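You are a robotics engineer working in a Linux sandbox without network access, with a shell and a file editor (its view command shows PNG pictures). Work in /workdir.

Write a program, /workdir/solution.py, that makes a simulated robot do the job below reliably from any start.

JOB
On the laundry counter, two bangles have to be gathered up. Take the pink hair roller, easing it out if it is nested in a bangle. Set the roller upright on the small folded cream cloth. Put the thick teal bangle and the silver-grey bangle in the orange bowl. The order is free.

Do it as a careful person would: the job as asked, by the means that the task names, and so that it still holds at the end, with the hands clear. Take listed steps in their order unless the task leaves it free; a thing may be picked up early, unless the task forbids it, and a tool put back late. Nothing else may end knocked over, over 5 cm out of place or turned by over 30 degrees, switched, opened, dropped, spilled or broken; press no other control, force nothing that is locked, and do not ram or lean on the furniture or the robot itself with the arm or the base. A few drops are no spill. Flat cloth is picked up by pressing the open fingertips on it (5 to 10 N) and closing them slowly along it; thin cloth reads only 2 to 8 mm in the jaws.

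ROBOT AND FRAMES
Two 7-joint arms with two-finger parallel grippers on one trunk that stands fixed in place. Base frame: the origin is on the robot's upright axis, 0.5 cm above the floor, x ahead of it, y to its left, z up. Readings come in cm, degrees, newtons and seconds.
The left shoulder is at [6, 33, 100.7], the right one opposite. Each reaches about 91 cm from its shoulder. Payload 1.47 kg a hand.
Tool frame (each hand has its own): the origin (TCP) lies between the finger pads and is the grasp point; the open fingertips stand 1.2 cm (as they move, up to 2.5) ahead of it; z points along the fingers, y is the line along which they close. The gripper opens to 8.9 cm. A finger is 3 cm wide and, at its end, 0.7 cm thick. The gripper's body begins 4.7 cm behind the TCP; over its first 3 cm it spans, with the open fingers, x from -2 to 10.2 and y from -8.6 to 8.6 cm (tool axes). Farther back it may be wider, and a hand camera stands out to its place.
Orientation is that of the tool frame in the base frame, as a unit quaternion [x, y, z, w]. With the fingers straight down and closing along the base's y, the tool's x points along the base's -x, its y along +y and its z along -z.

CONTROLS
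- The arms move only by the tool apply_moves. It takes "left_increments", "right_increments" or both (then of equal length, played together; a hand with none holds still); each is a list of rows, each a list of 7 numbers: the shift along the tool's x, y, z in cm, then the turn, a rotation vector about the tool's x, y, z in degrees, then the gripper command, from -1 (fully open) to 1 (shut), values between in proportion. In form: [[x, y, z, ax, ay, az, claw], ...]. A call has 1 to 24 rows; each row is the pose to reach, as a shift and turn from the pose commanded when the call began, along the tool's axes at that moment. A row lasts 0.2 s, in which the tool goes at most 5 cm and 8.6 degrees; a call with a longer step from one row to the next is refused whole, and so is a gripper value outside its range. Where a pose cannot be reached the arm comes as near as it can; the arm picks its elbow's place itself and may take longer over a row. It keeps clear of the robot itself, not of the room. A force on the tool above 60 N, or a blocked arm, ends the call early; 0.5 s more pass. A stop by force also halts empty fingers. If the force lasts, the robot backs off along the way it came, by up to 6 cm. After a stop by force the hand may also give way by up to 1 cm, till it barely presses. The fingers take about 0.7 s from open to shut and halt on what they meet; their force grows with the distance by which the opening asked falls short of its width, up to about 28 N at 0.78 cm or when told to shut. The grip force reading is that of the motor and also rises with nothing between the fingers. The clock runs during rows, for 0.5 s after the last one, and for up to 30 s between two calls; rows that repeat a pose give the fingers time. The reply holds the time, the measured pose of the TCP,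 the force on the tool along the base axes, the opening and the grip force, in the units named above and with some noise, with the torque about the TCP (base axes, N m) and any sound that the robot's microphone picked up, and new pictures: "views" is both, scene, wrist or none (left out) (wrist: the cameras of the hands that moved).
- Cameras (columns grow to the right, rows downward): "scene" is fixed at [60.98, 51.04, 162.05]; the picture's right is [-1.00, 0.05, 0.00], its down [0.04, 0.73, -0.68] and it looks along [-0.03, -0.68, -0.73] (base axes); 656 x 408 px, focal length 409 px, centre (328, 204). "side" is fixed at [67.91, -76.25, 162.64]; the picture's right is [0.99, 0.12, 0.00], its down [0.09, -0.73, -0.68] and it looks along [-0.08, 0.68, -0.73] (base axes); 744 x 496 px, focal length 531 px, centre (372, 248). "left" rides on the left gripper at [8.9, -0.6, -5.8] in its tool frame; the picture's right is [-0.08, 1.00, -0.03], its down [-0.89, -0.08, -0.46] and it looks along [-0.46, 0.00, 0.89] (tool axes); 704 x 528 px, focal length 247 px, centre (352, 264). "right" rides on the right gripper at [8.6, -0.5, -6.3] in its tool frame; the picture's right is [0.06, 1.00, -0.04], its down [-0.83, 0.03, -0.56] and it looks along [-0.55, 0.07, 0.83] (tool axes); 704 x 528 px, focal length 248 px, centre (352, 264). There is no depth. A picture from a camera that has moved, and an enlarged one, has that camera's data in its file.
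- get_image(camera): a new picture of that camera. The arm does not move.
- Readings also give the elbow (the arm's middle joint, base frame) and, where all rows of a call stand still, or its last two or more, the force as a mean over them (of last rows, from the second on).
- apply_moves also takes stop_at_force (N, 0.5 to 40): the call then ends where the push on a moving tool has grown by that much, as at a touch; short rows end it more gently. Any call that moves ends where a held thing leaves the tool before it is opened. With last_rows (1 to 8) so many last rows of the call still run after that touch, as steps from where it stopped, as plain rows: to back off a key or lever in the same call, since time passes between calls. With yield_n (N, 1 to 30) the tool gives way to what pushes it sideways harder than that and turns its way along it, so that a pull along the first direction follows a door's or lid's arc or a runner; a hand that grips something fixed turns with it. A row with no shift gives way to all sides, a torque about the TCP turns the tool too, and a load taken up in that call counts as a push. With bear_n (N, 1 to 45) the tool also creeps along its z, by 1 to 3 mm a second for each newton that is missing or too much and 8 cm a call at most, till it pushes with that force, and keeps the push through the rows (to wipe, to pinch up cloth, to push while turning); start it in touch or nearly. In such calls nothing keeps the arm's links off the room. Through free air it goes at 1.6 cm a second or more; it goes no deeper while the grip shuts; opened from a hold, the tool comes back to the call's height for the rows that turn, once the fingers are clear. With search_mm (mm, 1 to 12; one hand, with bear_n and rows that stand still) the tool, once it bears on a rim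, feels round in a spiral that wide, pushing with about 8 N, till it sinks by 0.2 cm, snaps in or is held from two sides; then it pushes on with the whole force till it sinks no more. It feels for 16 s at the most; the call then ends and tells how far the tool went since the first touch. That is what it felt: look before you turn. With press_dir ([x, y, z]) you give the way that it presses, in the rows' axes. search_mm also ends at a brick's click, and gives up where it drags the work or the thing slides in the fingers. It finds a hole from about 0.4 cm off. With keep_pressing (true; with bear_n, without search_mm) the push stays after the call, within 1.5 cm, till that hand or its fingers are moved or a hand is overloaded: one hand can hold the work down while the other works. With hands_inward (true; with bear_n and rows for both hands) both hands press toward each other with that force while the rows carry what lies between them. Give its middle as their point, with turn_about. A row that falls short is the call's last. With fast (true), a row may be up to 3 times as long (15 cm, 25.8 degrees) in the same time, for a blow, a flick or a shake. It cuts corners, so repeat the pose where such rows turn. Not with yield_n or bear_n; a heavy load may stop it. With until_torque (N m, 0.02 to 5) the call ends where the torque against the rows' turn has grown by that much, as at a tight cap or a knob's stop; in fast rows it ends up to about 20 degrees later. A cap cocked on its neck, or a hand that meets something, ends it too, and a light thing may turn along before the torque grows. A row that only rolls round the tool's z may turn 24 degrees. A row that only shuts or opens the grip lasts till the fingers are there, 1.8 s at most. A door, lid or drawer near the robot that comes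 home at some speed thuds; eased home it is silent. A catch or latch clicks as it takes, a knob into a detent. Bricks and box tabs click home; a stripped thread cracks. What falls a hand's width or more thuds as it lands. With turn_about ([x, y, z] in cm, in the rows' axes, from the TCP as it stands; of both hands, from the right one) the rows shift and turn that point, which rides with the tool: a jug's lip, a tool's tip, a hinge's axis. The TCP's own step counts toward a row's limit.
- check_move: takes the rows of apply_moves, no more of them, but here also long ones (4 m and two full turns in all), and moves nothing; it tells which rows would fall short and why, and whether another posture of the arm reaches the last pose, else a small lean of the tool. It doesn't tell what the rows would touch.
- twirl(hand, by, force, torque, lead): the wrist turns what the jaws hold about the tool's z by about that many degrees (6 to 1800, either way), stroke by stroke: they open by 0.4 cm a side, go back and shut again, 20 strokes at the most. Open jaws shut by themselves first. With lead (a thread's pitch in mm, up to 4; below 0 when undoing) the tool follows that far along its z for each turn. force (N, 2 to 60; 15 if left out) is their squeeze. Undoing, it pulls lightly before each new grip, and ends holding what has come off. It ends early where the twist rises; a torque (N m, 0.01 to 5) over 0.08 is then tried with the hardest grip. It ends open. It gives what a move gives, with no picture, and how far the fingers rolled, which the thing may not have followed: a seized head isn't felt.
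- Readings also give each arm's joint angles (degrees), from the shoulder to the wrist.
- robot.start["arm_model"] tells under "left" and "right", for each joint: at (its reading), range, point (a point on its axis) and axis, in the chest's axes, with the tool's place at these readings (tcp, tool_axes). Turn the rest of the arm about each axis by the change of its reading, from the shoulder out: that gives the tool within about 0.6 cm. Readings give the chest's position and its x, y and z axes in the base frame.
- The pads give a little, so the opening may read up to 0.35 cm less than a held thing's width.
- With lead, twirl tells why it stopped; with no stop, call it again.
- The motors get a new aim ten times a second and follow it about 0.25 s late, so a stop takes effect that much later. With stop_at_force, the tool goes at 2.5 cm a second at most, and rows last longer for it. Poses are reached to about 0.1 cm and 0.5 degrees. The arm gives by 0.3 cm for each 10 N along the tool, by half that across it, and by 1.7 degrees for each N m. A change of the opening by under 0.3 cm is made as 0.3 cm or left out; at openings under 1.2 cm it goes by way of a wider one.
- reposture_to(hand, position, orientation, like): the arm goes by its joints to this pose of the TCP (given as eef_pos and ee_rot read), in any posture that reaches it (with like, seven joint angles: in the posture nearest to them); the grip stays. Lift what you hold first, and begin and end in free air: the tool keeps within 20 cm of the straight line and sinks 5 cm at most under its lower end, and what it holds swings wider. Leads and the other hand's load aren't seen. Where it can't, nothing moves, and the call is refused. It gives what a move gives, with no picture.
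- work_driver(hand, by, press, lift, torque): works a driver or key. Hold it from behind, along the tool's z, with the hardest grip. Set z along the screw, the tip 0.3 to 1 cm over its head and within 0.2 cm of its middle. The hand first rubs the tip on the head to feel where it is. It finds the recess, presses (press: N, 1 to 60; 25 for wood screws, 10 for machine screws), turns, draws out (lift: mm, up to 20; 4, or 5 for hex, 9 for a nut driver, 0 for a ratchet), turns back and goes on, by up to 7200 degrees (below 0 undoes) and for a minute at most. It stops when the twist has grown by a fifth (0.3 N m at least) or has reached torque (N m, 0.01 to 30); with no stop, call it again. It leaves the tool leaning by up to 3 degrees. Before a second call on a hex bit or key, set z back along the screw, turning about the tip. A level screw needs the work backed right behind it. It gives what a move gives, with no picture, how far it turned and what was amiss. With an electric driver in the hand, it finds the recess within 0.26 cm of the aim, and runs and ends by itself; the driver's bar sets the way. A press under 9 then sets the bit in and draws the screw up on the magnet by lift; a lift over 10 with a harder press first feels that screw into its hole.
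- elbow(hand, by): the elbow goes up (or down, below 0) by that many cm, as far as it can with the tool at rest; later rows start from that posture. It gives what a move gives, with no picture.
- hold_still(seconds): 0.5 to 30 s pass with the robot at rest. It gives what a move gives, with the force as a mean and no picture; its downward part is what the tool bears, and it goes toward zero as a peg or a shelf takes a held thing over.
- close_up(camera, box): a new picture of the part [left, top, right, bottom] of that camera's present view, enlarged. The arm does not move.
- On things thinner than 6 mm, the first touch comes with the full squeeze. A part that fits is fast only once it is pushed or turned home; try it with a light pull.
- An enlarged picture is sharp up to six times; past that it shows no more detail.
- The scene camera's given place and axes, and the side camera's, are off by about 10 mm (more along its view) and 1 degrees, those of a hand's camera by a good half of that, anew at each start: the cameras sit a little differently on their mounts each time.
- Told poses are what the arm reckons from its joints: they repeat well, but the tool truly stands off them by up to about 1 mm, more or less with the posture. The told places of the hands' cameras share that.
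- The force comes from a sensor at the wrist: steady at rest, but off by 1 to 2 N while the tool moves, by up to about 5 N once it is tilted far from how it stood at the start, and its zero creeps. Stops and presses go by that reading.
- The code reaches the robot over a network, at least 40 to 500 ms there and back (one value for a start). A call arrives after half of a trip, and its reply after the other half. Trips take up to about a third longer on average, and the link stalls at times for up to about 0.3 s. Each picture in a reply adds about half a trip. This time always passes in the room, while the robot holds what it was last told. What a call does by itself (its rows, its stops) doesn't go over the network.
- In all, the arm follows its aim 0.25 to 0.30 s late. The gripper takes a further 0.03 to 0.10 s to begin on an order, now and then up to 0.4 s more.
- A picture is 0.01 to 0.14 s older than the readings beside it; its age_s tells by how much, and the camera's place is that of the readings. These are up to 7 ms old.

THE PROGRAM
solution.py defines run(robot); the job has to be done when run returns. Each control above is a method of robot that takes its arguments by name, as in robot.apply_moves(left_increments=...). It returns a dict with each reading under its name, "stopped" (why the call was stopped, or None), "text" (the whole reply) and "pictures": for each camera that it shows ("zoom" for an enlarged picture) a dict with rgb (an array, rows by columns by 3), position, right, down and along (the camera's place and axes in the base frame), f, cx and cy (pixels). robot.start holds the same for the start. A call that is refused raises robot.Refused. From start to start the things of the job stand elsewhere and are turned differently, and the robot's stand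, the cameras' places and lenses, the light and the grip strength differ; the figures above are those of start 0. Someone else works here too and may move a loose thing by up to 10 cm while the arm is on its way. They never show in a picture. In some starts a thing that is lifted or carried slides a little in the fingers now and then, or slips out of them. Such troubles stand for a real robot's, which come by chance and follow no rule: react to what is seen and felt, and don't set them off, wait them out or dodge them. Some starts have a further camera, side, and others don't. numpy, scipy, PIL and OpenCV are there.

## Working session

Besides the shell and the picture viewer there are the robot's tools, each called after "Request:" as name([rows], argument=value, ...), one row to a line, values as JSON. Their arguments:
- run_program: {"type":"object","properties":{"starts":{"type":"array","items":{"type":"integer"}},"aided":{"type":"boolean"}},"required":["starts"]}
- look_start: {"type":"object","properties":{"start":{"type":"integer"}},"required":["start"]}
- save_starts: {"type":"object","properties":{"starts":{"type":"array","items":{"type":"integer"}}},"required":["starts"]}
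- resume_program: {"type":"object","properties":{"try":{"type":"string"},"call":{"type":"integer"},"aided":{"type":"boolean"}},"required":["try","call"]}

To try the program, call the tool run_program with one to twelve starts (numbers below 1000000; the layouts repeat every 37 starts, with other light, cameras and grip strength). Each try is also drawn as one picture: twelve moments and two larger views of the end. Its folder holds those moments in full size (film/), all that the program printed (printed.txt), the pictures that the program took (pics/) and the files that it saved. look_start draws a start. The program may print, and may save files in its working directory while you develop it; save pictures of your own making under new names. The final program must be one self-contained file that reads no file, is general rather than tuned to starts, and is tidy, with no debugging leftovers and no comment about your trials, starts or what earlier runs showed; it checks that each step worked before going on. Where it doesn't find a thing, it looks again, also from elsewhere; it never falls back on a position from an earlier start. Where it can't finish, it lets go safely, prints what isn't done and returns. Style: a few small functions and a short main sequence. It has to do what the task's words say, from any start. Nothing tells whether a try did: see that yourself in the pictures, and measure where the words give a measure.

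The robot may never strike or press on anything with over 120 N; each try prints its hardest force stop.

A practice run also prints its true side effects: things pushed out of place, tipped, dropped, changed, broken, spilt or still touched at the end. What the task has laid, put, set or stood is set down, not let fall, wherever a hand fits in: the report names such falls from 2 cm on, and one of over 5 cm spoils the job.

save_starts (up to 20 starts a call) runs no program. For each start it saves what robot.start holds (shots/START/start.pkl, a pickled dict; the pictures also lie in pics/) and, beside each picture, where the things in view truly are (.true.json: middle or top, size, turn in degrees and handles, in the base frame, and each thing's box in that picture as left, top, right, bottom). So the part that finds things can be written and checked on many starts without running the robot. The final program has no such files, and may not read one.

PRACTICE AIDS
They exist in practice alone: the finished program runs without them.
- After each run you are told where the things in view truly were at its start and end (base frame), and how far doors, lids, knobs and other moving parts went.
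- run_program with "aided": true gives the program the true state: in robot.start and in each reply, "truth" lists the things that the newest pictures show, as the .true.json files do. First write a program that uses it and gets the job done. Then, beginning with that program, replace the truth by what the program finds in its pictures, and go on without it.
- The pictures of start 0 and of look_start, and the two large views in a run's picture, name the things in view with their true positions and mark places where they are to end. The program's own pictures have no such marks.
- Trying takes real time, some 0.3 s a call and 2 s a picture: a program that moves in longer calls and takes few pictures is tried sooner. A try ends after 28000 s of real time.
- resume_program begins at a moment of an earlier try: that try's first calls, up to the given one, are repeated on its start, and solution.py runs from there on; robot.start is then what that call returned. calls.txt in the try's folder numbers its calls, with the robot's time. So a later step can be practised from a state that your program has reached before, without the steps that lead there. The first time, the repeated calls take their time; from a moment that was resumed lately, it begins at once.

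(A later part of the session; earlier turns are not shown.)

```bash
cd /workdir/dev; cat motion.py vision.py
```

```text
"""Stands the pink hair roller on the cream cloth and lays both bangles in the orange bowl.

Lengths are in cm and angles in degrees. The things' sizes are nominal; their scale is measured on the bowl.
"""
import functools
import itertools
from types import SimpleNamespace as Plan

import cv2
import numpy as np
from scipy import ndimage
from scipy.optimize import least_squares
from scipy.spatial.transform import Rotation

UP = np.array([0.0, 0.0, 1.0])
ARM_LENGTH, WRIST_BACK, WRIST_ASIDE = 64.5, 24.7, 7.6
PAD_HALF, PAD_THICK, FULL_OPEN, EMPTY = 1.55, 0.7, 8.9, 0.35
BOWL_FOOT, BOWL_RIM, BOWL_HEIGHT, BOWL_WALL = 6.0, 8.0, 9.05, 0.3
ROLLER_RADIUS, ROLLER_HOLE, ROLLER_HEIGHT = 1.6, 0.66, 6.0
CLOTH_HALF, CLOTH_CORNER, CLOTH_HEIGHT = (7.2, 8.2), 2.5, 1.2
BANGLES = {"teal": (3.0, 0.72), "silver": (2.95, 0.5)}  # radius of the ring and of its tube
NAMES = {"roller": "hair roller", "cloth": "cloth", "bowl": "bowl", "teal": "teal bangle", "silver": "silver bangle"}
ATTEMPTS = 8
EASY_COST, WORST_COST = 2.5, 10  # the costs from which a plan is cramped, and from which it is not tried
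LIKELY, SURE = 0.4, 0.52  # the scores from which a spot is worth a closer look, and from which it is the thing
BOWL_LEEWAY = 4.1  # how far from its first place the bowl may be left
WORK_AREA = (0, -92), (112, 92)
PARKED = 65, 36, 22, 10  # bearing, distance and height from the shoulder, and the fingers' tilt and roll
LOOKOUTS = ((68, 37, 24, 30, 0), (42, 37, 24, 30, 0), (14, 48, 25, 56, 10),
            (5, 46, 20, 25, 55), (-12, 52, 26, 60, 0), (-30, 50, 22, 38, -25))


class Trouble(Exception):
    """A step did not work."""


class OutOfReach(Trouble):
    """A hand fell short of a pose without meeting anything."""


# ---------------------------------------------------------------- the hands

def orient(yaw, tilt, roll=0.0):
    """Tool axes with the fingers leaning from straight down towards the heading yaw, the camera ahead of them."""
    return (Rotation.from_euler("ZYX", [yaw, -tilt, 180], degrees=True)
            * Rotation.from_euler("z", roll, degrees=True)).as_matrix()


def heading(yaw):
    return np.array([np.cos(np.radians(yaw)), np.sin(np.radians(yaw)), 0])


def circle(radius):
    return radius * np.array([heading(yaw) for yaw in range(0, 360, 24)])


def tip_ahead(opening):
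    return np.sqrt(5.5 ** 2 - (opening / 2 - 0.9) ** 2) - 3.0


def box_edges(*spans):
    axes = [np.linspace(low, high, int((high - low) / 1.2) + 2) for low, high in spans]
    points = np.array(list(itertools.product(*axes)))
    return points[sum(np.isin(points[:, i], axes[i][[0, -1]]).astype(int) for i in range(3)) > 1]


@functools.lru_cache
def finger_parts(opening):
    """Points in the tool frame on each finger's pad, its back and its links."""
    half, tip = opening / 2, tip_ahead(opening)
    knuckle = np.interp(opening, [0, 5, FULL_OPEN], [5.5, 7.5, 8.7]), -3.9 - 0.35 * opening
    links = [np.linspace([x, half + 2, tip - 4.5], [x / 2, *knuckle], 5) for x in (-1.4, 1.4)]
    links += [np.linspace([x, *knuckle], [x, 5.2, knuckle[1] - 2.2], 4) for x in (-0.7, 0.7)]
    finger = [box_edges((-PAD_HALF, PAD_HALF), (half, half + PAD_THICK), (tip - 4.2, tip)),
              box_edges((-0.85, 0.85), (half + PAD_THICK, half + 1.4), (tip - 4.5, tip - 0.8)),
              np.vstack(links + [(x, half, tip - 4.2) for x in (-1.4, 1.4)])]
    return finger + [part * [1, -1, 1] for part in finger]


@functools.lru_cache
def hand_points(opening):
    """Points in the tool frame on the fingers, the gripper's body, the camera and the plug."""
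    body = [(a * x * (1.85 - 0.13 * z), b * y * (4.6 if z > -5 else 5.2), z) for z in np.arange(-4.8, -16, -1.0)
            for x, y in ((1, 0), (1, 0.5), (0.85, 0.92), (0.5, 1)) for a in (1, -1) for b in (1, -1)]
    camera, plug = box_edges((7.5, 11.5), (-2, 2), (-10.2, -6)), box_edges((-5.6, -3.2), (-1.6, 1.6), (-12.1, -8.4))
    return np.vstack([*finger_parts(opening), body, camera, plug])


class Hand:
    def __init__(self, robot, side):
        self.robot, self.side, self.outward = robot, side, 1 if side == "left" else -1
        self.shoulder = np.add(robot.start["chest position"], robot.start["arm_model"][side]["point"][1])
        self.mount = np.zeros(6)  # how its camera is turned and shifted from the told pose
        self.tint = np.zeros(2)  # the counter's colour in that camera
        self.asked = FULL_OPEN
        self.taken = None  # the plan by which it took what it holds
        self.tried = []  # the plans by which it has gone for things
        self.note(robot.start)

    def note(self, reply):
        self.at = np.array(reply[self.side + "_eef_pos"])
        self.axes = Rotation.from_quat(reply[self.side + "_ee_rot"]).as_matrix()
        self.opening = reply[self.side + "_gripper_width"]
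        return reply.get("stopped")

    def bearing(self, point):
        return np.degrees(np.arctan2(point[1] - self.shoulder[1], point[0] - self.shoulder[0]))

    def serves(self, point):
        """Whether the hand can go near a point without reaching far across the trunk."""
        return self.outward * self.bearing(point) > -62 and np.linalg.norm((point - self.shoulder)[:2]) < 96

    def station(self, bearing, distance, height, tilt, roll=0):
        """A pose given from the shoulder, mirrored for the right arm."""
        yaw = self.outward * bearing
        return self.shoulder + distance * heading(yaw) + height * UP, orient(yaw, tilt, self.outward * roll)

    def wrist(self, at, axes):
        arm = at - WRIST_BACK * axes[:, 2] - self.shoulder
        aside = arm - np.multiply.outer(arm @ axes[:, 2], axes[:, 2])
        return self.shoulder + arm - WRIST_ASIDE * aside / np.linalg.norm(aside, axis=-1, keepdims=True)

    def stretch(self, at, axes):
        return np.linalg.norm(self.wrist(at, axes) - self.shoulder, axis=-1)

    def within_reach(self, at, axes, length=ARM_LENGTH):
        for _ in range(4):
            at = at - heading(self.bearing(at)) * max(0, self.stretch(at, axes) - length)
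        return at

    def loads(self):
        return [self.taken.load] if self.taken else []

    def body(self, at, axes, opening):
        """Points on the hand, on its load and on the underside of the wrist and the forearm."""
        wrist = self.wrist(at, axes)
        line = np.vstack([at - np.outer([19, 23, 27], axes[:, 2]), np.linspace(wrist, self.shoulder, 25)[:8]])
        under = [line + side * axes[:, 1] - 4.6 * UP for side in (-5, -2, 2, 5)]
        return np.vstack([at + np.vstack([hand_points(opening), *self.loads()]) @ axes.T, *under])

    def look(self):
        return View(self, self.robot.get_image(camera=self.side)["pictures"][self.side])

    def play(self, rows, **options):
        return self.note(self.robot.apply_moves(**{self.side + "_increments": np.asarray(rows).tolist()}, **options))

    def glide(self, at, axes, step, **options):
        """Goes straight towards a pose, by at most step in a row, and gives the reason if it was stopped."""
        for _ in range(5):
            shift = (at - self.at) @ self.axes
            turn = Rotation.from_matrix(self.axes.T @ axes).as_rotvec(degrees=True)
            count = int(max(np.linalg.norm(shift) / step, np.linalg.norm(turn) / 7.5)) + 1
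            stopped = self.play([[*shift * k / count, *turn * k / count, 1 - 2 * self.asked / FULL_OPEN]
                                 for k in range(1, min(count, 24) + 1)], **options)
            if stopped or count <= 24:
                break
        return stopped

    def move(self, at, axes=None, step=3.0, **options):
        axes = self.axes if axes is None else axes
        stopped = self.glide(at, axes, step, **options)
        if stopped:
            raise Trouble(f"the {self.side} hand was stopped: {stopped}")
        if np.linalg.norm(at - self.at) > 1.0 or np.abs(axes - self.axes).max() > 0.1:
            raise OutOfReach(f"the {self.side} hand fell short")

    def unfold(self):
        """Goes to the parking place with the elbow up."""
        at, axes = self.station(*PARKED)
        self.note(self.robot.reposture_to(hand=self.side, position=at.tolist(), like=[-65, 0, 0, 70, 0, 100, 0],
                                          orientation=Rotation.from_matrix(axes).as_quat().tolist()))

    def touch(self, at):
        """Goes slowly towards a point and tells whether it met something."""
        return bool(self.glide(at, self.axes, 0.15, stop_at_force=3))

    def grip(self, opening, rows=5):
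        widths = np.linspace(self.opening, opening, rows + 1)[1:].clip(0, FULL_OPEN)
        self.asked = opening
        self.play([[0, 0, 0, 0, 0, 0, 1 - 2 * width / FULL_OPEN] for width in [*widths, widths[-1]]])


# ---------------------------------------------------------------- the cameras

class View:
    """A picture from a hand's camera, as brightness and as how much redder and bluer it is than the counter."""

    def __init__(self, hand, picture):
        self.hand, self.tool_at, self.tool_axes, self.opening = hand, hand.at, hand.axes, hand.opening
        self.own_parts = [box_edges((-2.7, 2.7), (-5.5, 5.5), (-7, -4.3)), *finger_parts(hand.opening), *hand.loads()]
        self.rgb, self.focal = np.ascontiguousarray(picture["rgb"], np.uint8), picture["f"]
        self.centre = np.array([picture["cx"], picture["cy"]]) - 0.5
        self.told = np.array(picture["position"]), np.c_[picture["right"], picture["down"], picture["along"]]
        red, green, blue = np.log(self.rgb.astype(np.float32) + 8).transpose(2, 0, 1)
        self.light = (red + green + blue) / 3
        self.red, self.blue = red - green - hand.tint[0], blue - green - hand.tint[1]

    def pose(self, mount=None):
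        mount = self.hand.mount if mount is None else mount
        at, axes = self.told
        return at + axes @ mount[3:], axes @ Rotation.from_rotvec(mount[:3], degrees=True).as_matrix()

    def pixels(self, points, mount=None):
        at, axes = self.pose(mount)
        local = (points - at) @ axes
        return local[..., :2] / np.maximum(local[..., 2:], 0.1) * self.focal + self.centre

    def rays(self, pixels):
        return np.c_[(pixels - self.centre) / self.focal, np.ones(len(pixels))]

    def sample(self, grid, *images):
        pixels = self.pixels(grid).astype(np.float32)
        return np.array([cv2.remap(image.astype(np.float32), pixels, None, cv2.INTER_LINEAR) for image in images])

    def clear(self):
        """Where the picture is not hidden by the gripper and its load."""
        mask = np.ones(self.light.shape, np.uint8)
        for part in self.own_parts:
            corners = self.pixels(self.tool_at + part @ self.tool_axes.T).astype(np.int32)
            cv2.fillConvexPoly(mask, cv2.convexHull(corners), 0)
        return cv2.erode(mask, np.ones((7, 7)), borderValue=0) > 0

    def orange(self):
        return ndimage.binary_opening((self.red > 0.2) & (self.red - self.blue > 0.4), iterations=2)


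def balance_colours(views, grid):
    """Makes the usual colour on the grid the zero of one camera's colours."""
    red, blue, clear = np.hstack([view.sample(grid, view.red, view.blue, view.clear()) for view in views])
    if (clear > 0.99).sum() > 500:
        tint = np.median([red[clear > 0.99], blue[clear > 0.99]], axis=1)
        views[0].hand.tint += tint
        for view in views:
            view.red, view.blue = view.red - tint[0], view.blue - tint[1]


def matched_rays(views):
    """For each two views, the rays of the spots that look alike in both."""
    sift = cv2.SIFT_create(contrastThreshold=0.008, enable_precise_upscale=True)
    spots, pairs = [], []
    for view in views:
        keys, looks = sift.detectAndCompute(cv2.cvtColor(view.rgb, cv2.COLOR_RGB2GRAY), view.clear().astype(np.uint8))
        if len(keys) > 2:
            spots.append((view, view.rays(cv2.KeyPoint_convert(keys)), np.sqrt(looks / looks.sum(1, keepdims=True))))
    for (one, rays_1, looks_1), (two, rays_2, looks_2) in itertools.combinations(spots, 2):
        same = [a for a, b in cv2.BFMatcher().knnMatch(looks_1, looks_2, k=2) if a.distance < 0.8 * b.distance]
        pairs.append((one, two, rays_1[[m.queryIdx for m in same]], rays_2[[m.trainIdx for m in same]]))
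    return pairs


def ray_misses(mount, one, two, rays_1, rays_2):
    """By how many pixels matched rays of two views fail to meet."""
    (at_1, axes_1), (at_2, axes_2) = one.pose(mount), two.pose(mount)
    lines_1 = np.cross(at_2 - at_1, rays_2 @ axes_2.T) @ axes_1
    lines_2 = np.cross(at_2 - at_1, rays_1 @ axes_1.T) @ axes_2
    return one.focal * (lines_1 * rays_1).sum(1) / np.linalg.norm(np.c_[lines_1[:, :2], lines_2[:, :2]], axis=1)


def finger_outline(opening):
    """Points in the tool frame on those fingertip edges that the hand's camera sees against the room."""
    lines = [((-1.5, 0.04, -2.2), (-1.5, 0.04, -0.6)), ((-1, 0.04, -0.1), (1, 0.04, -0.1)),
             ((1.5, 0.35, -0.13), (1.5, 0.55, -0.13)), ((1.5, 0.77, -0.9), (1.5, 0.77, -0.4))]
    side = np.vstack([np.linspace(*ends, 3) for ends in lines]) + [0, opening / 2, tip_ahead(opening)]
    return np.vstack([side, side * [1, -1, 1]])


def calibrate(views):
    """The turn and shift of a camera on its mount that make its views agree and put the fingers where they show."""
    pairs, first = matched_rays(views), views[0]
    brightest = np.max([view.rgb.mean(2) for view in views], axis=0)
    dark = brightest < 0.55 * np.median(brightest)
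    to_outline = ndimage.distance_transform_edt(~dark) - ndimage.distance_transform_edt(dark) + dark - 0.5
    outline = first.tool_at + finger_outline(first.opening) @ first.tool_axes.T

    def finger_misses(mount):
        pixels = first.pixels(outline, mount).T[::-1]
        return np.r_[ndimage.map_coordinates(to_outline, pixels, order=1, mode="nearest"), 0.3 * mount]

    def misses(mount):
        return np.concatenate([finger_misses(mount)] + [ray_misses(mount, *pair) for pair in pairs])

    best = least_squares(finger_misses, np.zeros(6), loss="soft_l1").x
    for gate in (10, 4, 2):
        near = np.abs(misses(best)) < gate
        best = least_squares(lambda mount: misses(mount)[near], best, loss="cauchy", f_scale=gate / 4).x
    return best


# ---------------------------------------------------------------- finding things

def level_grid(low, high, step, z):
    x, y = np.meshgrid(np.arange(low[0], high[0], step), np.arange(low[1], high[1], step), indexing="ij")
    return np.dstack([x, y, np.full(x.shape, float(z))])


def level_distance(points, place):
    return np.hypot(points[..., 0] - place[0], points[..., 1] - place[1])


def votes(views, masks, grid, heights):
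    """For each height over the grid, the share of the views in which that point lies on their mask."""
    images = [(mask & view.clear(), view.clear()) for view, mask in zip(views, masks)]
    counts = np.array([sum(view.sample(grid + height * UP, *pair) for view, pair in zip(views, images))
                       for height in heights])
    return counts[:, 0] / np.maximum(counts[:, 1], 2.5)


def bowl_outline(view, inside):
    """Rays (origin and direction) along the convex outline of the orange patch that covers most of a grid."""
    patches, _ = ndimage.label(view.orange())
    hits = ndimage.map_coordinates(patches, view.pixels(inside).T[::-1], order=0)
    if not hits.any():
        return np.empty((0, 6))
    patch = (patches == np.bincount(hits[hits > 0]).argmax()).astype(np.uint8)
    hull = cv2.polylines(np.zeros_like(patch), [cv2.convexHull(cv2.findNonZero(patch))], True, 1, 5)
    border = ndimage.binary_dilation(patch) & ~ndimage.binary_erosion(patch) & (hull > 0) & view.clear()
    at, axes = view.pose()
    return np.c_[np.tile(at, (border.sum(), 1)), view.rays(np.argwhere(border)[:, ::-1]) @ axes.T]


def fit_bowl(views, guess, free):
    """Fits the first few of the bowl's (x, y, foot height, scale) to its outlines; also gives the share that fits."""
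    inside = level_grid(guess - 8, guess + 8, 1, guess[2] + 5)
    rays = np.vstack([bowl_outline(view, inside) for view in views])
    up = np.linspace(0, 1, 25)[:, None]

    def misses(values):
        x, y, z, scale = *values, *guess[free:]
        along = (z + up * BOWL_HEIGHT * scale - rays[:, 2]) / rays[:, 5]
        aside = np.hypot(rays[:, 0] + along * rays[:, 3] - x, rays[:, 1] + along * rays[:, 4] - y)
        return (aside - scale * (BOWL_FOOT + up * (BOWL_RIM - BOWL_FOOT))).min(0)

    if len(rays) < 300:
        return guess, 0
    best = guess[:free]
    for slack in (5, 1, 0.15):
        best = least_squares(misses, best, loss="cauchy", f_scale=slack).x
    return np.r_[best, guess[free:]], np.mean(np.abs(misses(best)) < 0.4)


def find_bowl(views):
    """Fits the bowl, starting from the space that most views show as orange."""
    grid, heights = level_grid(*WORK_AREA, 2, 0), np.arange(72, 114, 2)
    share = votes(views, [view.orange() for view in views], grid, heights)
    share = ndimage.uniform_filter(share ** 2, 5, mode="constant")
    level, row, column = np.unravel_index(share.argmax(), share.shape)
    return fit_bowl(views, np.r_[grid[row, column, :2], heights[level] - 5, 1], 4)


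def find_clutter(views, bowl):
    """Posts for the other things on the counter: the tall green and teal ones, and the low coloured ones."""
    grid, posts = level_grid(*WORK_AREA, 1, bowl[2]), []
    tall = votes(views, [(view.red < -0.2) & (view.blue < 0.35) for view in views], grid, [9])[0] > 0.7
    low = votes(views, [np.hypot(view.red, view.blue) > 0.25 for view in views], grid, [2])[0] > 0.7
    low = ndimage.binary_opening(low & (level_distance(grid, bowl) > 10), np.ones((3, 3)))
    for mask, shape in ((tall, (30, 5, 10, 1)), (low, (4, 4.5, 4.5, 1))):
        patches, count = ndimage.label(mask)
        cells = [grid[patches == label] for label in range(1, count + 1)]
        posts += [(*patch.mean(0), *shape) for patch in cells if 5 <= len(patch) < 150]
    return posts


class TopView:
    """A level plane as the views show it, nearer views counting more: its colours and the direction of its edges."""

    def __init__(self, views, low, high, step, z, past_bowl=True):
        self.grid, self.step = level_grid(low, high, step, z), step
        total, weights = 0, 1e-9
        for view in views:
            usable = view.clear() & ~(past_bowl & ndimage.binary_opening(view.orange(), iterations=8))
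            light, red, blue, usable = view.sample(self.grid, view.light, view.red, view.blue, usable)
            along, across = np.gradient(cv2.GaussianBlur(light, (0, 0), 0.8), step)
            slopes = (along + 1j * across) / np.sqrt(along ** 2 + across ** 2 + 0.12 ** 2)
            nearness = 50 / np.linalg.norm(self.grid - view.pose()[0], axis=2)
            weight = (ndimage.minimum_filter(usable, 5) > 0.99) * nearness ** 4
            total, weights = total + weight * np.array([light, red, blue, slopes, slopes ** 2]), weights + weight
        self.light, self.red, self.blue = (total[:3] / weights).real
        (self.slopes, self.edges), self.seen = total[3:] / weights, 1.0 * (weights > 1e-6)
        self.needed = 0.75  # the share of a pattern that has to be in view for a full score
        span = np.arange(-46, 47) * step
        self.offsets = span[:, None] + 1j * span

    def blend(self, image, kernel, band):
        real, imaginary, seen = (cv2.filter2D(a, -1, b, borderType=cv2.BORDER_CONSTANT)
                                 for a, b in ((image.real, kernel.real), (image.imag, kernel.imag), (self.seen, band)))
        return (real + imaginary) / np.maximum(seen, self.needed * band.sum())

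    def mean(self, image, inner, outer):
        """At every spot, the mean of the image over a ring around it."""
        band = (np.minimum(np.abs(self.offsets) - inner, outer - np.abs(self.offsets)) / self.step + 0.5).clip(0, 1)
        return self.blend(image * self.seen, band, band)

    def stripe(self, image, inner, outer):
        """At every spot, by how much a ring around it stands out from both its sides."""
        sides = self.mean(image, inner - 0.6, inner) + self.mean(image, outer, outer + 0.6)
        return self.mean(image, inner, outer) - sides / 2

    def outline(self, distance, width, part=1):
        """At every spot, how well the edges run along a line, given by each offset's distance from that line."""
        along, across = np.gradient(distance, self.step)
        band = np.exp(-(distance / width) ** 2) * part
        return self.blend(self.edges, band * (along + 1j * across) ** 2, band)

    def circle(self, radius, width):
        return self.outline(np.abs(self.offsets) - radius, width)

    def peak(self, score):
        best = self.grid[np.unravel_index(score.argmax(), score.shape)]
        weight = (score - 0.93 * score.max()).clip(0) * (level_distance(self.grid, best) < 1) + 1e-15
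        return np.average(self.grid.reshape(-1, 3), axis=0, weights=weight.ravel())


def teal_score(top, scale):
    """The teal bangle is a ring that is much less red than what is in and around it."""
    radius, tube = np.multiply(BANGLES["teal"], scale)
    teal = (-top.red / 0.3).clip(0, 1) * (np.abs(top.blue - 0.1) < 0.25)
    return top.stripe(teal, radius - tube, radius + tube) + 0.3 * top.circle(radius, 0.9)


def silver_score(top, scale):
    """The silver bangle has two round edges, is a little bluer than the counter and has no strong colour."""
    radius, tube = np.multiply(BANGLES["silver"], scale)
    edges = (top.circle(radius - 0.55, 0.5) + top.circle(radius + 0.55, 0.5)) / 2
    grey = top.stripe((top.blue - top.red).clip(-0.15, 0.2), radius - tube, radius + tube)
    plain = top.mean((2 - np.hypot(top.red, top.blue) / 0.15).clip(0, 1), -1, radius + tube)
    return (edges + 4 * grey.clip(-0.1, 0.06)) * plain


def roller_score(top, scale):
    """The top of the upright roller is a pink disc with a dark hole and a red dot."""
    radius = np.abs(top.offsets) / scale + 1e-9
    band = np.exp(-((radius - ROLLER_HOLE) / 0.15) ** 2)
    hole = top.blend(top.slopes, band * top.offsets / scale / radius, band)
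    pink = top.mean(((top.red + top.blue) / 0.1).clip(0, 1), 0.7 * scale, 1.5 * scale)
    dot = cv2.dilate(top.mean(top.red, -1, 0.35) - top.mean(top.red, 0.6, 1), np.uint8(np.abs(radius - 1.18) < 0.2))
    shape = 0.4 * top.circle(ROLLER_RADIUS * scale, 0.2) + 0.5 * hole
    return shape * (0.4 + 0.6 * pink) * (0.9 + (1.5 * dot).clip(0, 0.45))


def cloth_score(top, scale):
    """The cloth is a rounded rectangle of about the counter's colour that darkens towards its outline."""
    best = 0
    for turn in np.exp(1j * np.radians(np.arange(0, 180, 5))):
        local = top.offsets / turn / scale
        beyond = np.abs([local.real, local.imag]).T - CLOTH_HALF + CLOTH_CORNER
        distance = scale * (np.linalg.norm(beyond.clip(0), axis=2).T - CLOTH_CORNER)
        (along, across), band = np.gradient(distance, top.step), np.exp(-(distance / 0.2) ** 2)
        darkening = top.blend(top.slopes, -band * (along + 1j * across), band)
        best = np.maximum(best, (darkening + top.outline(distance - 0.1, 0.4)) / 2)
    coloured = top.mean(np.hypot(top.red, top.blue + 0.04) > 0.11, 2.5, 6 * scale)
    return best * (1.8 - coloured / 0.4).clip(0, 1)


# For each thing, the height at which it shows best and how well a spot matches it.
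LOOKS = {"cloth": (0.9, cloth_score), "roller": (ROLLER_HEIGHT, roller_score),
         "teal": (BANGLES["teal"][1], teal_score), "silver": (BANGLES["silver"][1], silver_score)}
```

```bash
cd /workdir/dev; cat scene.py plan.py
```

```text
def likeliest(candidates):
    return max(candidates, key=lambda candidate: candidate[1])


class Scene:
    """What the cameras have shown. A thing's place is the middle of its foot, and z is the counter's height."""

    def __init__(self, hands):
        self.hands, self.places, self.clutter = hands, {}, []
        self.z = self.scale = self.bowl_home = None
        self.mistaken = []  # names and places where a closer look did not show the thing
        self.stale, self.surveys, self.slides = True, 0, 0

    def learn(self, views):
        """Finds everything anew in both hands' views of the whole counter."""
        cameras = [[view for view in views if view.hand is hand] for hand in self.hands]
        for own in cameras:
            own[0].hand.mount = calibrate(own)
            balance_colours(own, level_grid((50, -60), (95, 60), 1, own[0].hand.shoulder[2] - 12))
        bowl, fit = find_bowl(views)
        if fit < 0.7 or not 0.8 < bowl[3] < 1.2:
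            raise Trouble("the bowl has not been found")
        self.places, self.z, self.scale = {"bowl": bowl[:3]}, bowl[2], bowl[3]
        if self.bowl_home is None:
            self.bowl_home = bowl[:2]
        for own in cameras:
            balance_colours(own, level_grid(bowl - 26, bowl + [12, 26, 0, 0], 1, self.z))
        self.clutter = find_clutter(views, bowl)
        for name in LOOKS:
            place, score = self.search(name, views, WORK_AREA, 0.25, self.mistaken)
            if score > LIKELY:
                self.places[name] = place
        self.stale = False

    def search(self, name, views, area, step, mistaken=()):
        """The likeliest place of a thing, in an area of the counter or on the cloth, and its score."""
        (height, rate), planes, found = LOOKS[name], [(area, self.z)], []
        if name != "cloth" and "cloth" in self.places:
            planes.append(((self.cloth_top() - 14, self.cloth_top() + 14), self.cloth_top()[2]))
        doubts = [((0, 0), 40, 0.3), (self.place("bowl"), 7, 0.3)]
        doubts += [(place, 3, 0.7) for other, place in mistaken if other == name]
        for corners, z in planes:
            top = TopView(views, *corners, step, z + height * self.scale)
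            if name in self.places:
                top.needed = np.where(level_distance(top.grid, self.places[name]) < 1.6, 0.4, top.needed)
            score = rate(top, self.scale) * (name == "cloth" or self.on_cloth(top.grid, 8) == (z > self.z))
            for place, radius, factor in doubts:
                score[level_distance(top.grid, place) < radius] *= factor
            found.append((np.r_[top.peak(score)[:2], z], score.max()))
        return likeliest(found)

    def spot(self, name, view):
        """Looks for a thing around its known place; if it shows, updates that place and returns True."""
        old = self.place(name)
        if name == "bowl":
            guesses = [old] + [old + 7 * heading(yaw) for yaw in range(0, 360, 90)]
            place, fit = likeliest(fit_bowl([view], np.r_[guess, self.scale], 2) for guess in guesses)
            found = fit > 0.75
        else:
            reach, step = (24, 0.25) if name == "cloth" else (17, 0.125)
            place, score = self.search(name, [view], (old - reach, old + reach), step)
            found = score > SURE and level_distance(place, old) < 15
        if found:
            self.places[name] = place[:3]
        return found

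    def in_bowl(self, name, view):
        """Whether a view into the bowl shows a bangle: teal as a ring that is not red, silver as a thin bright one."""
        if not self.spot("bowl", view):
            return False
        bowl, (radius, tube) = self.place("bowl"), np.multiply(BANGLES[name], self.scale)
        for height in (0.7, 2, 3.3):
            top = TopView([view], bowl - 10, bowl + 10, 0.2, self.z + height, past_bowl=False)
            shine = (ndimage.white_tophat(top.light, 8) / 0.25 - 0.3).clip(0, 1) * (top.red > 0)
            sign = shine if name == "silver" else 2.0 * (top.red < 0.1)
            share = top.mean(sign, radius - 0.8 * tube, radius + 0.6 * tube)
            if share[level_distance(top.grid, bowl) < 5].max() > 0.66:
                return True
        return False

    def place(self, name):
        if name not in self.places:
            self.stale = True
            raise Trouble(f"the {NAMES[name]} has not been found")
        return self.places[name]

    def holder(self):
        return next((hand for hand in self.hands if hand.taken), None)

    def on_cloth(self, points, within=4.0):
        return level_distance(points, self.places.get("cloth", (0, 0))) < within * self.scale

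    def cloth_top(self):
        return self.place("cloth") + CLOTH_HEIGHT * self.scale * UP

    @property
    def rim(self):
        return self.z + BOWL_HEIGHT * self.scale

    def bowl_surface(self, points, margin):
        """The height that points must keep to stay over the bowl's floor and a margin off its wall."""
        foot, rim = np.multiply([BOWL_FOOT, BOWL_RIM], self.scale) - BOWL_WALL - margin
        return np.interp(level_distance(points, self.place("bowl")), [foot, rim, rim + 2, rim + 2.2],
                         [self.z + BOWL_WALL, self.rim + margin, self.rim + margin, self.z])

    def posts(self, without=None):
        """The counter and what stands on it, as posts to keep clear of."""
        if self.z is None:
            return []
        shapes = {"bowl": np.multiply([BOWL_HEIGHT, BOWL_FOOT, BOWL_RIM], self.scale) + 0.8,
                  "roller": (ROLLER_HEIGHT * self.scale + 2, 2.8, 2.8)}
        own = [(*self.places[name], *shapes[name], 3) for name in shapes if name in self.places and name != without]
        return [(60, 0, self.z - 10.2, 10, 200, 200, 3), *own, *self.clutter]


# ---------------------------------------------------------------- planning

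def intrusion(posts, points):
    """How deep the points reach into the posts: upright cones (x, y, z, height, foot radius, top radius, weight)."""
    x, y, z, height, foot, top, weight = np.reshape(posts, (-1, 7)).T[..., None]
    up = (points[:, 2] - z) / height
    aside = foot + (top - foot) * up - np.hypot(points[:, 0] - x, points[:, 1] - y)
    return (weight * np.minimum(aside, height * (1 - up))).max(1).clip(0).sum()


def way_out(at, axes, z):
    """The point at height z on the way up and back out of a pose."""
    way = UP - axes[:, 2]
    return at + np.multiply.outer(z - at[..., 2], way / way[2])


def cheapest(plans):
    return min(plans, key=lambda plan: plan.cost, default=Plan(cost=np.inf))


def plan_visit(hand, posts, at, axes, opening, lift, z):
    """The way from top, at height z, by near, a lift over the pose, down to it; with a cost for what is in the way."""
    near = at + lift * UP
    stretch = hand.stretch(np.array([at, near]), axes)
    if stretch.max() > ARM_LENGTH or not hand.serves(at):
        return Plan(cost=np.inf)
    top = hand.within_reach(way_out(near, axes, z), axes)
    cost = max(intrusion(posts, hand.body(point, axes, opening)) for point in (at, *np.linspace(near, top, 4)))
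    sideways = 1 - heading(hand.bearing(at) - 90) @ axes[:, 1]
    repeats = sum(level_distance(old.at, at) < 2 and np.abs(old.axes - axes).max() < 0.25 for old in hand.tried)
    cost += 0.6 * sideways + 2 * repeats + max(0, 22 - stretch.min()) / 3 + max(0, stretch.max() - 60) / 15
    return Plan(cost=cost, hand=hand, at=at, axes=axes, near=near, top=top, hover=top, opening=opening)


def plan_roller(scene, hand, foot, tilt):
    """How to hold the roller by its upper end as it stands at foot."""
    posts, plans = scene.posts(without="roller"), []
    for yaw in hand.bearing(foot) + np.arange(-90, 91, 5):
        at = foot + (ROLLER_HEIGHT * scene.scale - 0.5) * UP - 0.6 * np.sin(np.radians(tilt)) * heading(yaw)
        plans.append(plan_visit(hand, posts, at, orient(yaw, tilt), 4.8, 2.8, scene.rim + 9))
    plan = cheapest(plans)
    if plan.cost < np.inf:
        ends = [foot + scene.scale * (circle(ROLLER_RADIUS) + height * UP) for height in (0, ROLLER_HEIGHT)]
        plan.load, plan.width = (np.vstack(ends) - plan.at) @ plan.axes, 2 * ROLLER_RADIUS * scene.scale
        plan.tilt, plan.hover = tilt, plan.near if hand.taken else plan.top
    return plan


def plan_roller_move(scene):
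    """How to take the roller so that the same hand, tilted the same, can stand it on the cloth."""
    plans = []
    for hand, tilt in itertools.product(scene.hands, range(20, 66, 5)):
        plans.append(plan_roller(scene, hand, scene.place("roller"), tilt))
        plans[-1].cost += plan_roller(scene, hand, scene.cloth_top(), tilt).cost + abs(tilt - 28) / 25
    return cheapest(plans)


def plan_pinch(scene, hand, name):
    """How to pinch a bangle's wall with the fingertips' lower corners, which cannot wedge in its hole."""
    radius, tube = np.multiply(BANGLES[name], scene.scale)
    centre, opening, posts, plans = scene.place(name), 2 * tube + 2.0, scene.posts(), []
    for tilt, turn, side in itertools.product(range(30, 61, 5), range(-90, 91, 6), (1, -1)):
        yaw, slope = hand.bearing(centre) + turn, np.tan(np.radians(tilt))
        axes = orient(yaw, tilt)
        corner = centre + side * (radius - 0.1) * axes[:, 1] - heading(yaw) * tube * (1 / slope - slope) / 2
        at = corner - axes @ [-PAD_HALF, 0, tip_ahead(opening)]
        plans.append(plan_visit(hand, posts, at, axes, opening, 2.5, scene.rim + 6))
        plans[-1].cost += abs(tilt - 40) / 15
    plan = cheapest(plans)
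    if plan.cost < np.inf:
        plan.load, plan.width = (centre + tube * UP + circle(radius) - plan.at) @ plan.axes, 2 * tube
    return plan


def plan_lay(scene, hand, name, load):
    """The pose that brings a held bangle (load: its points in the tool frame) lowest in the bowl."""
    tube, bowl, posts = BANGLES[name][1] * scene.scale, scene.place("bowl"), scene.posts(without="bowl")
    opening, yaw, best = 2 * tube + 1.2, hand.bearing(bowl), Plan(cost=np.inf)
    spots = bowl + level_grid((-7, -3), (4.1, 3.1), 0.5, 0).reshape(-1, 3) @ orient(yaw, 0).T
    for tilt, turn, roll in itertools.product(range(20, 60, 3), (0, -20, 20), range(-60, 61, 12)):
        axes = orient(yaw + turn, tilt, roll)
        at = spots[hand.stretch(spots + 7 * UP, axes) < ARM_LENGTH + 1]
        if not len(at) or not hand.serves(bowl):
            continue
        parts, ring = hand_points(opening) @ axes.T, load @ axes.T - tube * UP
        hand_z = (scene.bowl_surface(at[:, None] + parts, 0.45) - parts[:, 2]).max(1)
        at[:, 2] = np.maximum(hand_z, (scene.bowl_surface(at[:, None] + ring, tube + 0.2) - ring[:, 2]).max(1))
        top = way_out(at, axes, scene.rim + 2.5 - ring[:, 2].min())
        gaps = at[:, 2:] + ring[:, 2] - bowl[2] - BOWL_WALL
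        usable = (np.maximum(hand.stretch(at, axes), hand.stretch(top, axes)) < ARM_LENGTH) & (gaps.mean(1) < 4.6)
        costs = np.where(usable, gaps.mean(1) + gaps.min(1) / 2 + (abs(roll) + abs(turn)) / 200, np.inf)
        cost, at, top, hand_z = (values[costs.argmin()] for values in (costs, at, top, hand_z))
        if cost < best.cost:
            cost += max(intrusion(posts, hand.body(point, axes, opening)) for point in np.linspace(at, top, 3))
            deepest, near = way_out(at, axes, np.array([max(hand_z, at[2] - 0.5), at[2] + 3.5]))
            plan = Plan(cost=cost, hand=hand, at=deepest, axes=axes, near=near, top=top, hover=top, opening=opening)
            best = cheapest([best, plan])
    return best


def plan_bangle_move(scene, name):
    """How to take a bangle so that the same hand can lay it in the bowl."""
    plans = [plan_pinch(scene, hand, name) for hand in scene.hands]
    for plan in plans:
        if plan.cost < np.inf:
            plan.cost += plan_lay(scene, plan.hand, name, plan.load).cost
    return cheapest(plans)


def free_to_slide(scene, goal):
    """Whether the bowl can slide to a goal without closing in on another thing."""
    way = np.linspace(scene.place("bowl"), goal, 5)
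    others = [(place, 16 if name == "cloth" else 11) for name, place in scene.places.items() if name != "bowl"]
    return all(level_distance(way, place).min() > min(room * scene.scale, level_distance(way[0], place) - 0.3)
               for place, room in others + [(post, 12) for post in scene.clutter])


def plan_slide(scene, goal):
    """How to hold the bowl by a side of its rim, with the pads along its wall, and slide it to a goal."""
    if not free_to_slide(scene, goal):
        return Plan(cost=np.inf)
    bowl, posts, plans = scene.place("bowl"), scene.posts(without="bowl"), []
    flare = np.arctan2(BOWL_RIM - BOWL_FOOT, BOWL_HEIGHT)
    for hand, tilt, turn, side in itertools.product(scene.hands, range(35, 66, 5), range(-40, 41, 10), (1, -1)):
        yaw = hand.bearing(bowl) + turn
        axes = Rotation.from_rotvec(-side * flare * heading(yaw)).as_matrix() @ orient(yaw, tilt)
        hold = (scene.rim + 0.5 - scene.z) * UP + (BOWL_RIM * scene.scale - 0.1) * heading(yaw + side * 93)
        plan, end = (plan_visit(hand, posts, place + hold, axes, 3.4, 3.5, scene.rim + 9) for place in (bowl, goal))
        plan.cost, plan.end, plan.width = plan.cost + end.cost + abs(tilt - 45) / 40, end, 2 * BOWL_WALL
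        plans.append(plan)
    return cheapest(plans)


def better_bowl_place(scene, planner):
    """A place close to the bowl's first one at which a costly plan becomes clearly cheaper, if there is any."""
    bowl, cost, options = scene.place("bowl"), planner().cost, []
    if cost < EASY_COST:
        return None
    for offset in [0 * UP] + [BOWL_LEEWAY * heading(yaw) for yaw in range(0, 360, 45)]:
        goal = np.r_[scene.bowl_home, scene.z] + offset
        if plan_slide(scene, goal).cost < 2 * EASY_COST:
            scene.places["bowl"] = goal
            options.append(Plan(cost=planner().cost + 0.3 * offset.any(), goal=goal))
            scene.places["bowl"] = bowl
    return cheapest(options).goal if cheapest(options).cost < cost - 0.6 else None
```

```bash
cd /workdir/dev; cat task.py; cat dbg.py drop.py resume.py build.sh
```

```text
# ---------------------------------------------------------------- getting about

def route(scene, hand, at, axes, limit, z):
    """The way to a pose with the hand drawn in to a distance from its shoulder and raised to z, and its cost."""
    def via(point, turned):
        moved = point - heading(hand.bearing(point)) * max(0, level_distance(point, hand.shoulder) - limit)
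        return hand.within_reach(moved + max(0, z - point[2]) * UP, turned, ARM_LENGTH + 0.3), turned

    poses = [(hand.at, hand.axes), via(hand.at, hand.axes), via(at, axes), (at, axes)]
    posts, worst = np.reshape(scene.posts(), (-1, 7)) + [0, 0, 0, 0, 1.5, 1.5, 0], 0
    for (start, start_axes), (end, end_axes) in zip(poses, poses[1:]):
        turn = Rotation.from_matrix(start_axes.T @ end_axes).as_rotvec()
        for part in np.linspace(0, 1, 20):
            pose = start + part * (end - start), start_axes @ Rotation.from_rotvec(part * turn).as_matrix()
            worst = max(worst, intrusion(posts, hand.body(*pose, hand.opening)))
    return Plan(cost=worst - limit / 200 + z / 2000, poses=poses[1:])


def travel(scene, hand, at, axes):
    """Goes to a pose by the best way past the things. A load stays low where it can, so that a slip does least harm."""
    heights = (0, scene.rim + 6, scene.rim + 9) if scene.z else (0,)
    way = cheapest(route(scene, hand, at, axes, limit, z) for limit in (99, 76, 70, 64, 58, 52) for z in heights
                   if z == 0 or z > min(at[2], hand.at[2]))
    for point, turned in way.poses:
        if np.linalg.norm(point - hand.at) > 0.4 or np.abs(turned - hand.axes).max() > 0.02:
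            hand.move(point, turned, 2 if hand.taken else 4.5)


def park(scene, hand):
    try:
        travel(scene, hand, *hand.station(*PARKED))
    except OutOfReach:
        hand.unfold()


def park_hands(scene, but=None):
    for hand in scene.hands:
        if hand is not but:
            park(scene, hand)


def bring(scene, hand, at, axes):
    """Takes a hand to a pose over the counter, with the other one parked."""
    park_hands(scene, but=hand)
    try:
        travel(scene, hand, at, axes)
    except OutOfReach:
        park(scene, hand)
        hand.unfold()
        travel(scene, hand, at, axes)


def survey(scene):
    """Looks over the counter with both hands, each time from somewhat other places."""
    views, turn = [], (0, 8, -8)[scene.surveys % 3]
    scene.surveys += 1
    if scene.z is not None:
        park_hands(scene)
    for hand in sorted(scene.hands, key=lambda hand: -hand.outward * hand.at[1]):
        hand.unfold()
    for hand in scene.hands:
        hand.asked = FULL_OPEN
        for bearing, *rest in LOOKOUTS:
            bring(scene, hand, *hand.station(bearing + turn, *rest))
            views.append(hand.look())
    scene.learn(views)


def overlook(scene, name, back=10):
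    """A view of a thing from above and before it, by the hand that holds something or else by the nearer one."""
    place = scene.place(name)
    hand = min(scene.hands, key=lambda hand: (not hand.serves(place), not hand.taken, level_distance(place, hand.at)))
    distance, yaw = level_distance(place, hand.shoulder), hand.bearing(place)
    back = min(back, distance - 34)
    axes = orient(yaw, np.clip(25 + 2 * back, 15, 55))
    bring(scene, hand, hand.within_reach(np.r_[place[:2], scene.rim + 11] - back * heading(yaw), axes), axes)
    return hand.look()


def relocate(scene, name, view):
    """Finds a thing near its known place, in this view or in one from further back."""
    if not scene.spot(name, view) and not scene.spot(name, overlook(scene, name, 17)):
        scene.mistaken.append((name, scene.places.pop(name)))
        scene.stale = True
        raise Trouble(f"the {NAMES[name]} is not where it was seen")


def approach(scene, name, planner):
    """Brings a hand over a thing, planning anew until the thing and the bowl show where the plan has them."""
    for _ in range(5):
        plan, planned, bowl = planner(), scene.place(name), scene.place("bowl")
        if plan.cost > WORST_COST:
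            relocate(scene, name, overlook(scene, name))
            if level_distance(scene.places[name], planned) < 1:
                break
            continue
        bring(scene, plan.hand, plan.hover, plan.axes)
        view = plan.hand.look()
        if name != "bowl":
            scene.spot("bowl", view)
        relocate(scene, name, view)
        shift = scene.places[name] - planned
        if np.linalg.norm(shift) < (2 if name == "cloth" else 0.4) and level_distance(scene.places["bowl"], bowl) < 1:
            if name != "cloth":
                plan.at, plan.near = plan.at + shift, plan.near + shift
            bring(scene, plan.hand, plan.hover, plan.axes)
            return plan
    scene.stale = True
    raise Trouble(f"there is no clear way to the {NAMES[name]}")


# ---------------------------------------------------------------- handling things

def grasp(scene, name, planner):
    """Shuts a hand on a thing and returns the plan that it went by."""
    plan = approach(scene, name, planner)
    hand, known = plan.hand, dict(scene.places)
    hand.tried.append(plan)
    hand.grip(plan.opening, 2)
    hand.move(plan.near, stop_at_force=5)
    view = hand.look()
    scene.spot("bowl", view)
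    if not scene.spot(name, view) or any(level_distance(scene.places[key], known[key]) > 0.9 for key in known):
        raise Trouble(f"the {NAMES[name]} or the bowl does not show where it was")
    if name not in BANGLES:
        hand.move(plan.at, step=0.5, stop_at_force=4)
    elif not hand.touch(plan.at - 1.2 * UP) or hand.at[2] > plan.at[2] + 0.65:
        raise Trouble(f"the fingers did not meet the counter at the {NAMES[name]}")
    plan.at = hand.at
    hand.grip(0)
    if not max(plan.width - 0.6, 0.1) < hand.opening < plan.width + 0.9:
        raise Trouble(f"the grip missed the {NAMES[name]}")
    return plan


def let_go(hand, plan):
    hand.taken = None
    hand.grip(plan.opening)
    hand.move(plan.near, step=0.6)
    hand.move(plan.top, step=2)


def make_room(scene, planner):
    """Slides the bowl a little if it is in a hand's way or too far to reach down into."""
    goal = better_bowl_place(scene, planner) if scene.slides < 3 else None
    if goal is not None:
        scene.slides += 1
        plan = grasp(scene, "bowl", lambda: plan_slide(scene, goal))
        plan.hand.move(plan.end.at, step=0.4, stop_at_force=10)
        scene.places["bowl"] = goal
        let_go(plan.hand, plan.end)


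def take(scene, name, planner):
    """Eases a thing straight up and returns the hand that holds it."""
    make_room(scene, planner)
    plan = grasp(scene, name, planner)
    plan.hand.taken = plan
    del scene.places[name]
    plan.hand.move(plan.near, step=0.5)
    return plan.hand


def set_down(hand, plan, under=0.0, over=np.inf):
    """Lowers what a hand holds till it touches, at most so far under or over the plan's pose, lets go and leaves."""
    hand.move(plan.near, stop_at_force=4)
    if hand.opening < EMPTY:
        raise Trouble(f"the {hand.side} hand has lost its load")
    if hand.touch(plan.at - under * UP) and hand.at[2] > plan.at[2] + over:
        hand.tried.append(plan)
        raise Trouble(f"the {hand.side} hand met something too high up to let go")
    let_go(hand, plan)


def put_back(scene):
    hand = scene.holder()
    if hand:
        bring(scene, hand, hand.taken.top, hand.taken.axes)
        set_down(hand, hand.taken, under=0.3)


def back_off(scene):
    """After trouble: finds out whether a hand still holds its load, and raises it clear of the things."""
    for hand in scene.hands:
        if hand.taken:
            hand.grip(0)
            if hand.opening < EMPTY:
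                hand.taken = None
        if not hand.taken and hand.asked == 0:
            hand.grip(hand.opening + 1.5)
        if scene.z is not None and hand.at[2] < scene.rim + 2:
            hand.move(hand.within_reach(hand.at + 2.5 * UP, hand.axes), step=0.6)
            hand.move(hand.within_reach(way_out(hand.at, hand.axes, scene.rim + 9), hand.axes), step=2)


# ---------------------------------------------------------------- the job

def stand_roller(scene, name):
    if scene.holder() or not scene.on_cloth(scene.place(name)):
        hand = scene.holder() or take(scene, name, lambda: plan_roller_move(scene))
        plan = approach(scene, "cloth", lambda: plan_roller(scene, hand, scene.cloth_top(), hand.taken.tilt))
        set_down(hand, plan, under=1.5, over=1.5)
        scene.places[name] = scene.cloth_top()
    view = overlook(scene, "cloth")
    relocate(scene, "cloth", view)
    relocate(scene, name, view)
    if not scene.on_cloth(scene.place(name)):
        raise Trouble("the roller does not stand on the cloth")


def stow_bangle(scene, name):
    if scene.holder() or name in scene.places:
        hand = scene.holder() or take(scene, name, lambda: plan_bangle_move(scene, name))
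        set_down(hand, approach(scene, "bowl", lambda: plan_lay(scene, hand, name, hand.taken.load)))
        if scene.in_bowl(name, hand.look()):
            return
    if not scene.in_bowl(name, overlook(scene, "bowl", 7)):
        scene.stale = True
        raise Trouble(f"the {NAMES[name]} does not show in the bowl")


def persist(robot, scene, step, name):
    """Tries a step until it has worked, a few times at most, and tells whether it has."""
    for attempt in range(ATTEMPTS):
        try:
            back_off(scene)
            if scene.stale or attempt % 4 == 3 or (attempt == 0 and scene.holder()):
                put_back(scene)
                survey(scene)
            step(scene, name)
            return True
        except (Trouble, robot.Refused) as trouble:
            print("Trouble:", trouble)
    return False


def clear_hands(robot, scene):
    for action in (back_off, put_back, park_hands):
        try:
            action(scene)
        except (Trouble, robot.Refused) as trouble:
            print("Trouble in clearing the hands:", trouble)


def run(robot):
    scene, done = Scene([Hand(robot, "left"), Hand(robot, "right")]), {}
    for name in ("roller", "teal", "silver", "roller"):  # the roller again, to see that it still stands
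        done[name] = persist(robot, scene, stow_bangle if name in BANGLES else stand_roller, name)
    clear_hands(robot, scene)
    for name, worked in done.items():
        goal = "in the bowl" if name in BANGLES else "upright on the cloth"
        print(f"The {NAMES[name]} is {goal}." if worked else f"NOT DONE: the {NAMES[name]} has not been seen {goal}.")


# ---- dev-only tracing
import json, sys, time, traceback
LOG, TRUE, LAST, TR = [], {}, {}, open('trace.txt', 'w', buffering=1)
np.set_printoptions(suppress=True, precision=2, linewidth=200, legacy='1.25')
def tr(*a): print(*a, file=TR)
def named(things):
    out = {}
    for t in things:
        n = t['name']
        if n == 'bangle': n = 'teal' if t['size'][2] / t['size'][0] > 0.2 else 'silver'
        out[{'hair roller': 'roller', 'polishing cloth': 'cloth', 'drip bowl': 'bowl'}.get(n, n)] = t
    return out
def where(): return '/'.join(f.name for f in traceback.extract_stack() if f.name in ('survey', 'make_room', 'take', 'approach', 'set_down', 'overlook', 'back_off', 'put_back', 'touch', 'grip', 'travel', 'clear_hands'))
def wrap(owner, name):
    def deco(f):
        if owner is None: old = globals()[name]; globals()[name] = lambda *a, **k: f(old, *a, **k)
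        else: old = getattr(owner, name); setattr(owner, name, lambda *a, **k: f(old, *a, **k))
    return deco
@wrap(Hand, 'note')
def _(old, self, reply):
    r = old(self, reply); s = self.side
    tr("   ", s[0], "t", reply["time"], where(), self.at, "w", self.opening, "F", reply[s + "_ft_force"], "q", np.round(reply[s + "_joint angles"]).astype(int), (r or "")[:130], {k: v for k, v in reply.items() if not k.startswith(("left", "right", "chest", "t", "pictures", "stopped", "arm_model"))} or "")
    T = named(reply.get('truth', [])); TRUE.update(T)
    for k, t in T.items():
        if 'tilt' not in t or 'socks' in k or 'caps' in k or 'pod' in k or k in ('flannel', 'lid'): continue
        c = np.array(t['centre']); rel = (c - self.at) @ self.axes
        if k in LAST and np.linalg.norm(c - LAST[k][0]) > .25 and np.linalg.norm(rel - LAST[k][1]) > .25:
            tr('      moved', k, LAST[k][0], '->', c, 'tilt', t['tilt'], 'in tool', LAST[k][1].round(1), '->', rel.round(1))
        LAST[k] = c, rel
    return r
@wrap(Hand, 'look')
def _(old, hand):
    r = hand.robot.get_image(camera=hand.side); TRUE.update(named(r.get('truth', [])))
    p = dict(r['pictures'][hand.side]); p.pop('rgb')
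    LOG.append(dict(tag=where(), side=hand.side, at=hand.at.tolist(), axes=hand.axes.tolist(), opening=hand.opening, truth=dict(TRUE), loads=[x.tolist() for x in hand.loads()], mount=hand.mount.tolist(), tint=hand.tint.tolist(), uses=[], cam={k: np.asarray(v).tolist() for k, v in p.items()}))
    return View(hand, r['pictures'][hand.side])
def err(name, p): return (np.array(p[:2]) - TRUE[name]['centre'][:2]) if name in TRUE else ''
@wrap(Scene, 'search')
def _(old, self, name, views, *a):
    p, q = old(self, name, views, *a); tr('  search', name, len(views), where(), p, 'score %.2f' % q, 'err', err(name, p)); LOG[-1]['uses'].append(name); return p, q
@wrap(None, 'fit_bowl')
def _(old, views, *a):
    p, q = old(views, *a)
    if len(views) > 1: tr('  search bowl', len(views), where(), p, 'score %.2f' % q, 'err', err('bowl', p), TRUE.get('bowl', {}).get('foot_top_z'))
    return p, q
@wrap(Scene, 'spot')
def _(old, self, name, view):
    r = old(self, name, view)
    if name == 'bowl' and r: tr('  search bowl 1', where(), self.places[name], 'score 1', 'err', err('bowl', self.places[name])); LOG[-1]['uses'].append('bowl')
    return r
@wrap(Scene, 'in_bowl')
def _(old, self, name, view):
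    r = old(self, name, view); tr('  in_bowl', name, r); LOG[-1]['uses'].append('in_' + name); return r
@wrap(Scene, 'learn')
def _(old, self, views):
    t = time.process_time(); old(self, views); tr('  learn %.1fs' % (time.process_time() - t), [(round(c[0]), round(c[1]), c[3]) for c in self.clutter], [h.mount for h in self.hands])
    for e in LOG[-len(views):]:
        h = self.hands[e['side'] == 'right']; e['mount'], e['tint'], e['z'], e['scale'], e['clutter'] = h.mount.tolist(), h.tint.tolist(), self.z, self.scale, self.clutter
@wrap(None, 'approach')
def _(old, scene, name, planner):
    p = old(scene, name, planner); a = p.axes; tilt = np.degrees(np.arccos(-a[2, 2])); yaw = np.degrees(np.arctan2(a[1, 2], a[0, 2]))
    tr('  plan', name, p.hand.side, 'cost %.1f tilt %.0f turn %.0f roll %.0f' % (p.cost, tilt, yaw - p.hand.bearing(p.at), Rotation.from_matrix(orient(yaw, tilt).T @ a).as_rotvec(degrees=True)[2]), p.at); return p
@wrap(Trouble, '__init__')
def _(old, self, text): old(self, text); tr('  TROUBLE', text)
@wrap(None, 'run')
def _(old, robot):
    try: old(robot)
    finally: json.dump(LOG, open('log.json', 'w'))


# ---- dev-only: lets things fall on purpose, to exercise the recovery
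DROPPED = set()
@wrap(None, 'travel')
def _(old, scene, hand, at, axes):
    if hand.taken:
        n = 'roller' if len(hand.taken.load) > 20 else 'teal' if hand.taken.opening > 2 + 1.2 * scene.scale else 'silver'
        if n not in DROPPED and n in DROP:
            DROPPED.add(n); rng = np.random.default_rng(int(abs(scene.z) * 1e4) + len(DROPPED)); f = rng.uniform(.3, .7)
            if n == 'roller':
                old(scene, hand, hand.at + f * (at - hand.at), hand.axes)
                R = Rotation.from_rotvec(heading(hand.bearing(hand.at) + rng.uniform(-60, 240)) * TIP, degrees=True).as_matrix()
                hand.glide(hand.within_reach(hand.at - 2.5 * UP * (TIP > 0), R @ hand.axes), R @ hand.axes, 2)
            else:
                p = hand.at + f * (at - hand.at); old(scene, hand, hand.within_reach(np.r_[p[:2], at[2]], axes), axes)
            tr('  TROUBLE dropping', n)
            hand.play([[0, 0, 0, 0, 0, 0, -.4]] * 5); hand.play([[0, 0, -4, 0, 0, 0, -.4]]); hand.grip(0)
            raise Trouble('test drop')
    old(scene, hand, at, axes)


# ---- dev-only: resumed mid-job, so draw the hand back first and recall the bowl's first place
@wrap(Scene, '__init__')
def _(old, self, hands):
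    old(self, hands); self.bowl_home = np.array(HOME)
    for h in hands:
        if h.at[0] > 55: h.move(np.r_[50, h.at[1], h.at[2] + 4]); h.move(*h.station(*PARKED))
cd /workdir/dev; cat motion.py vision.py scene.py plan.py task.py $* > ../solution.py; python3 -m pyflakes ../solution.py 2>/dev/null; python3 -m py_compile ../solution.py; wc -l ../solution.py
```

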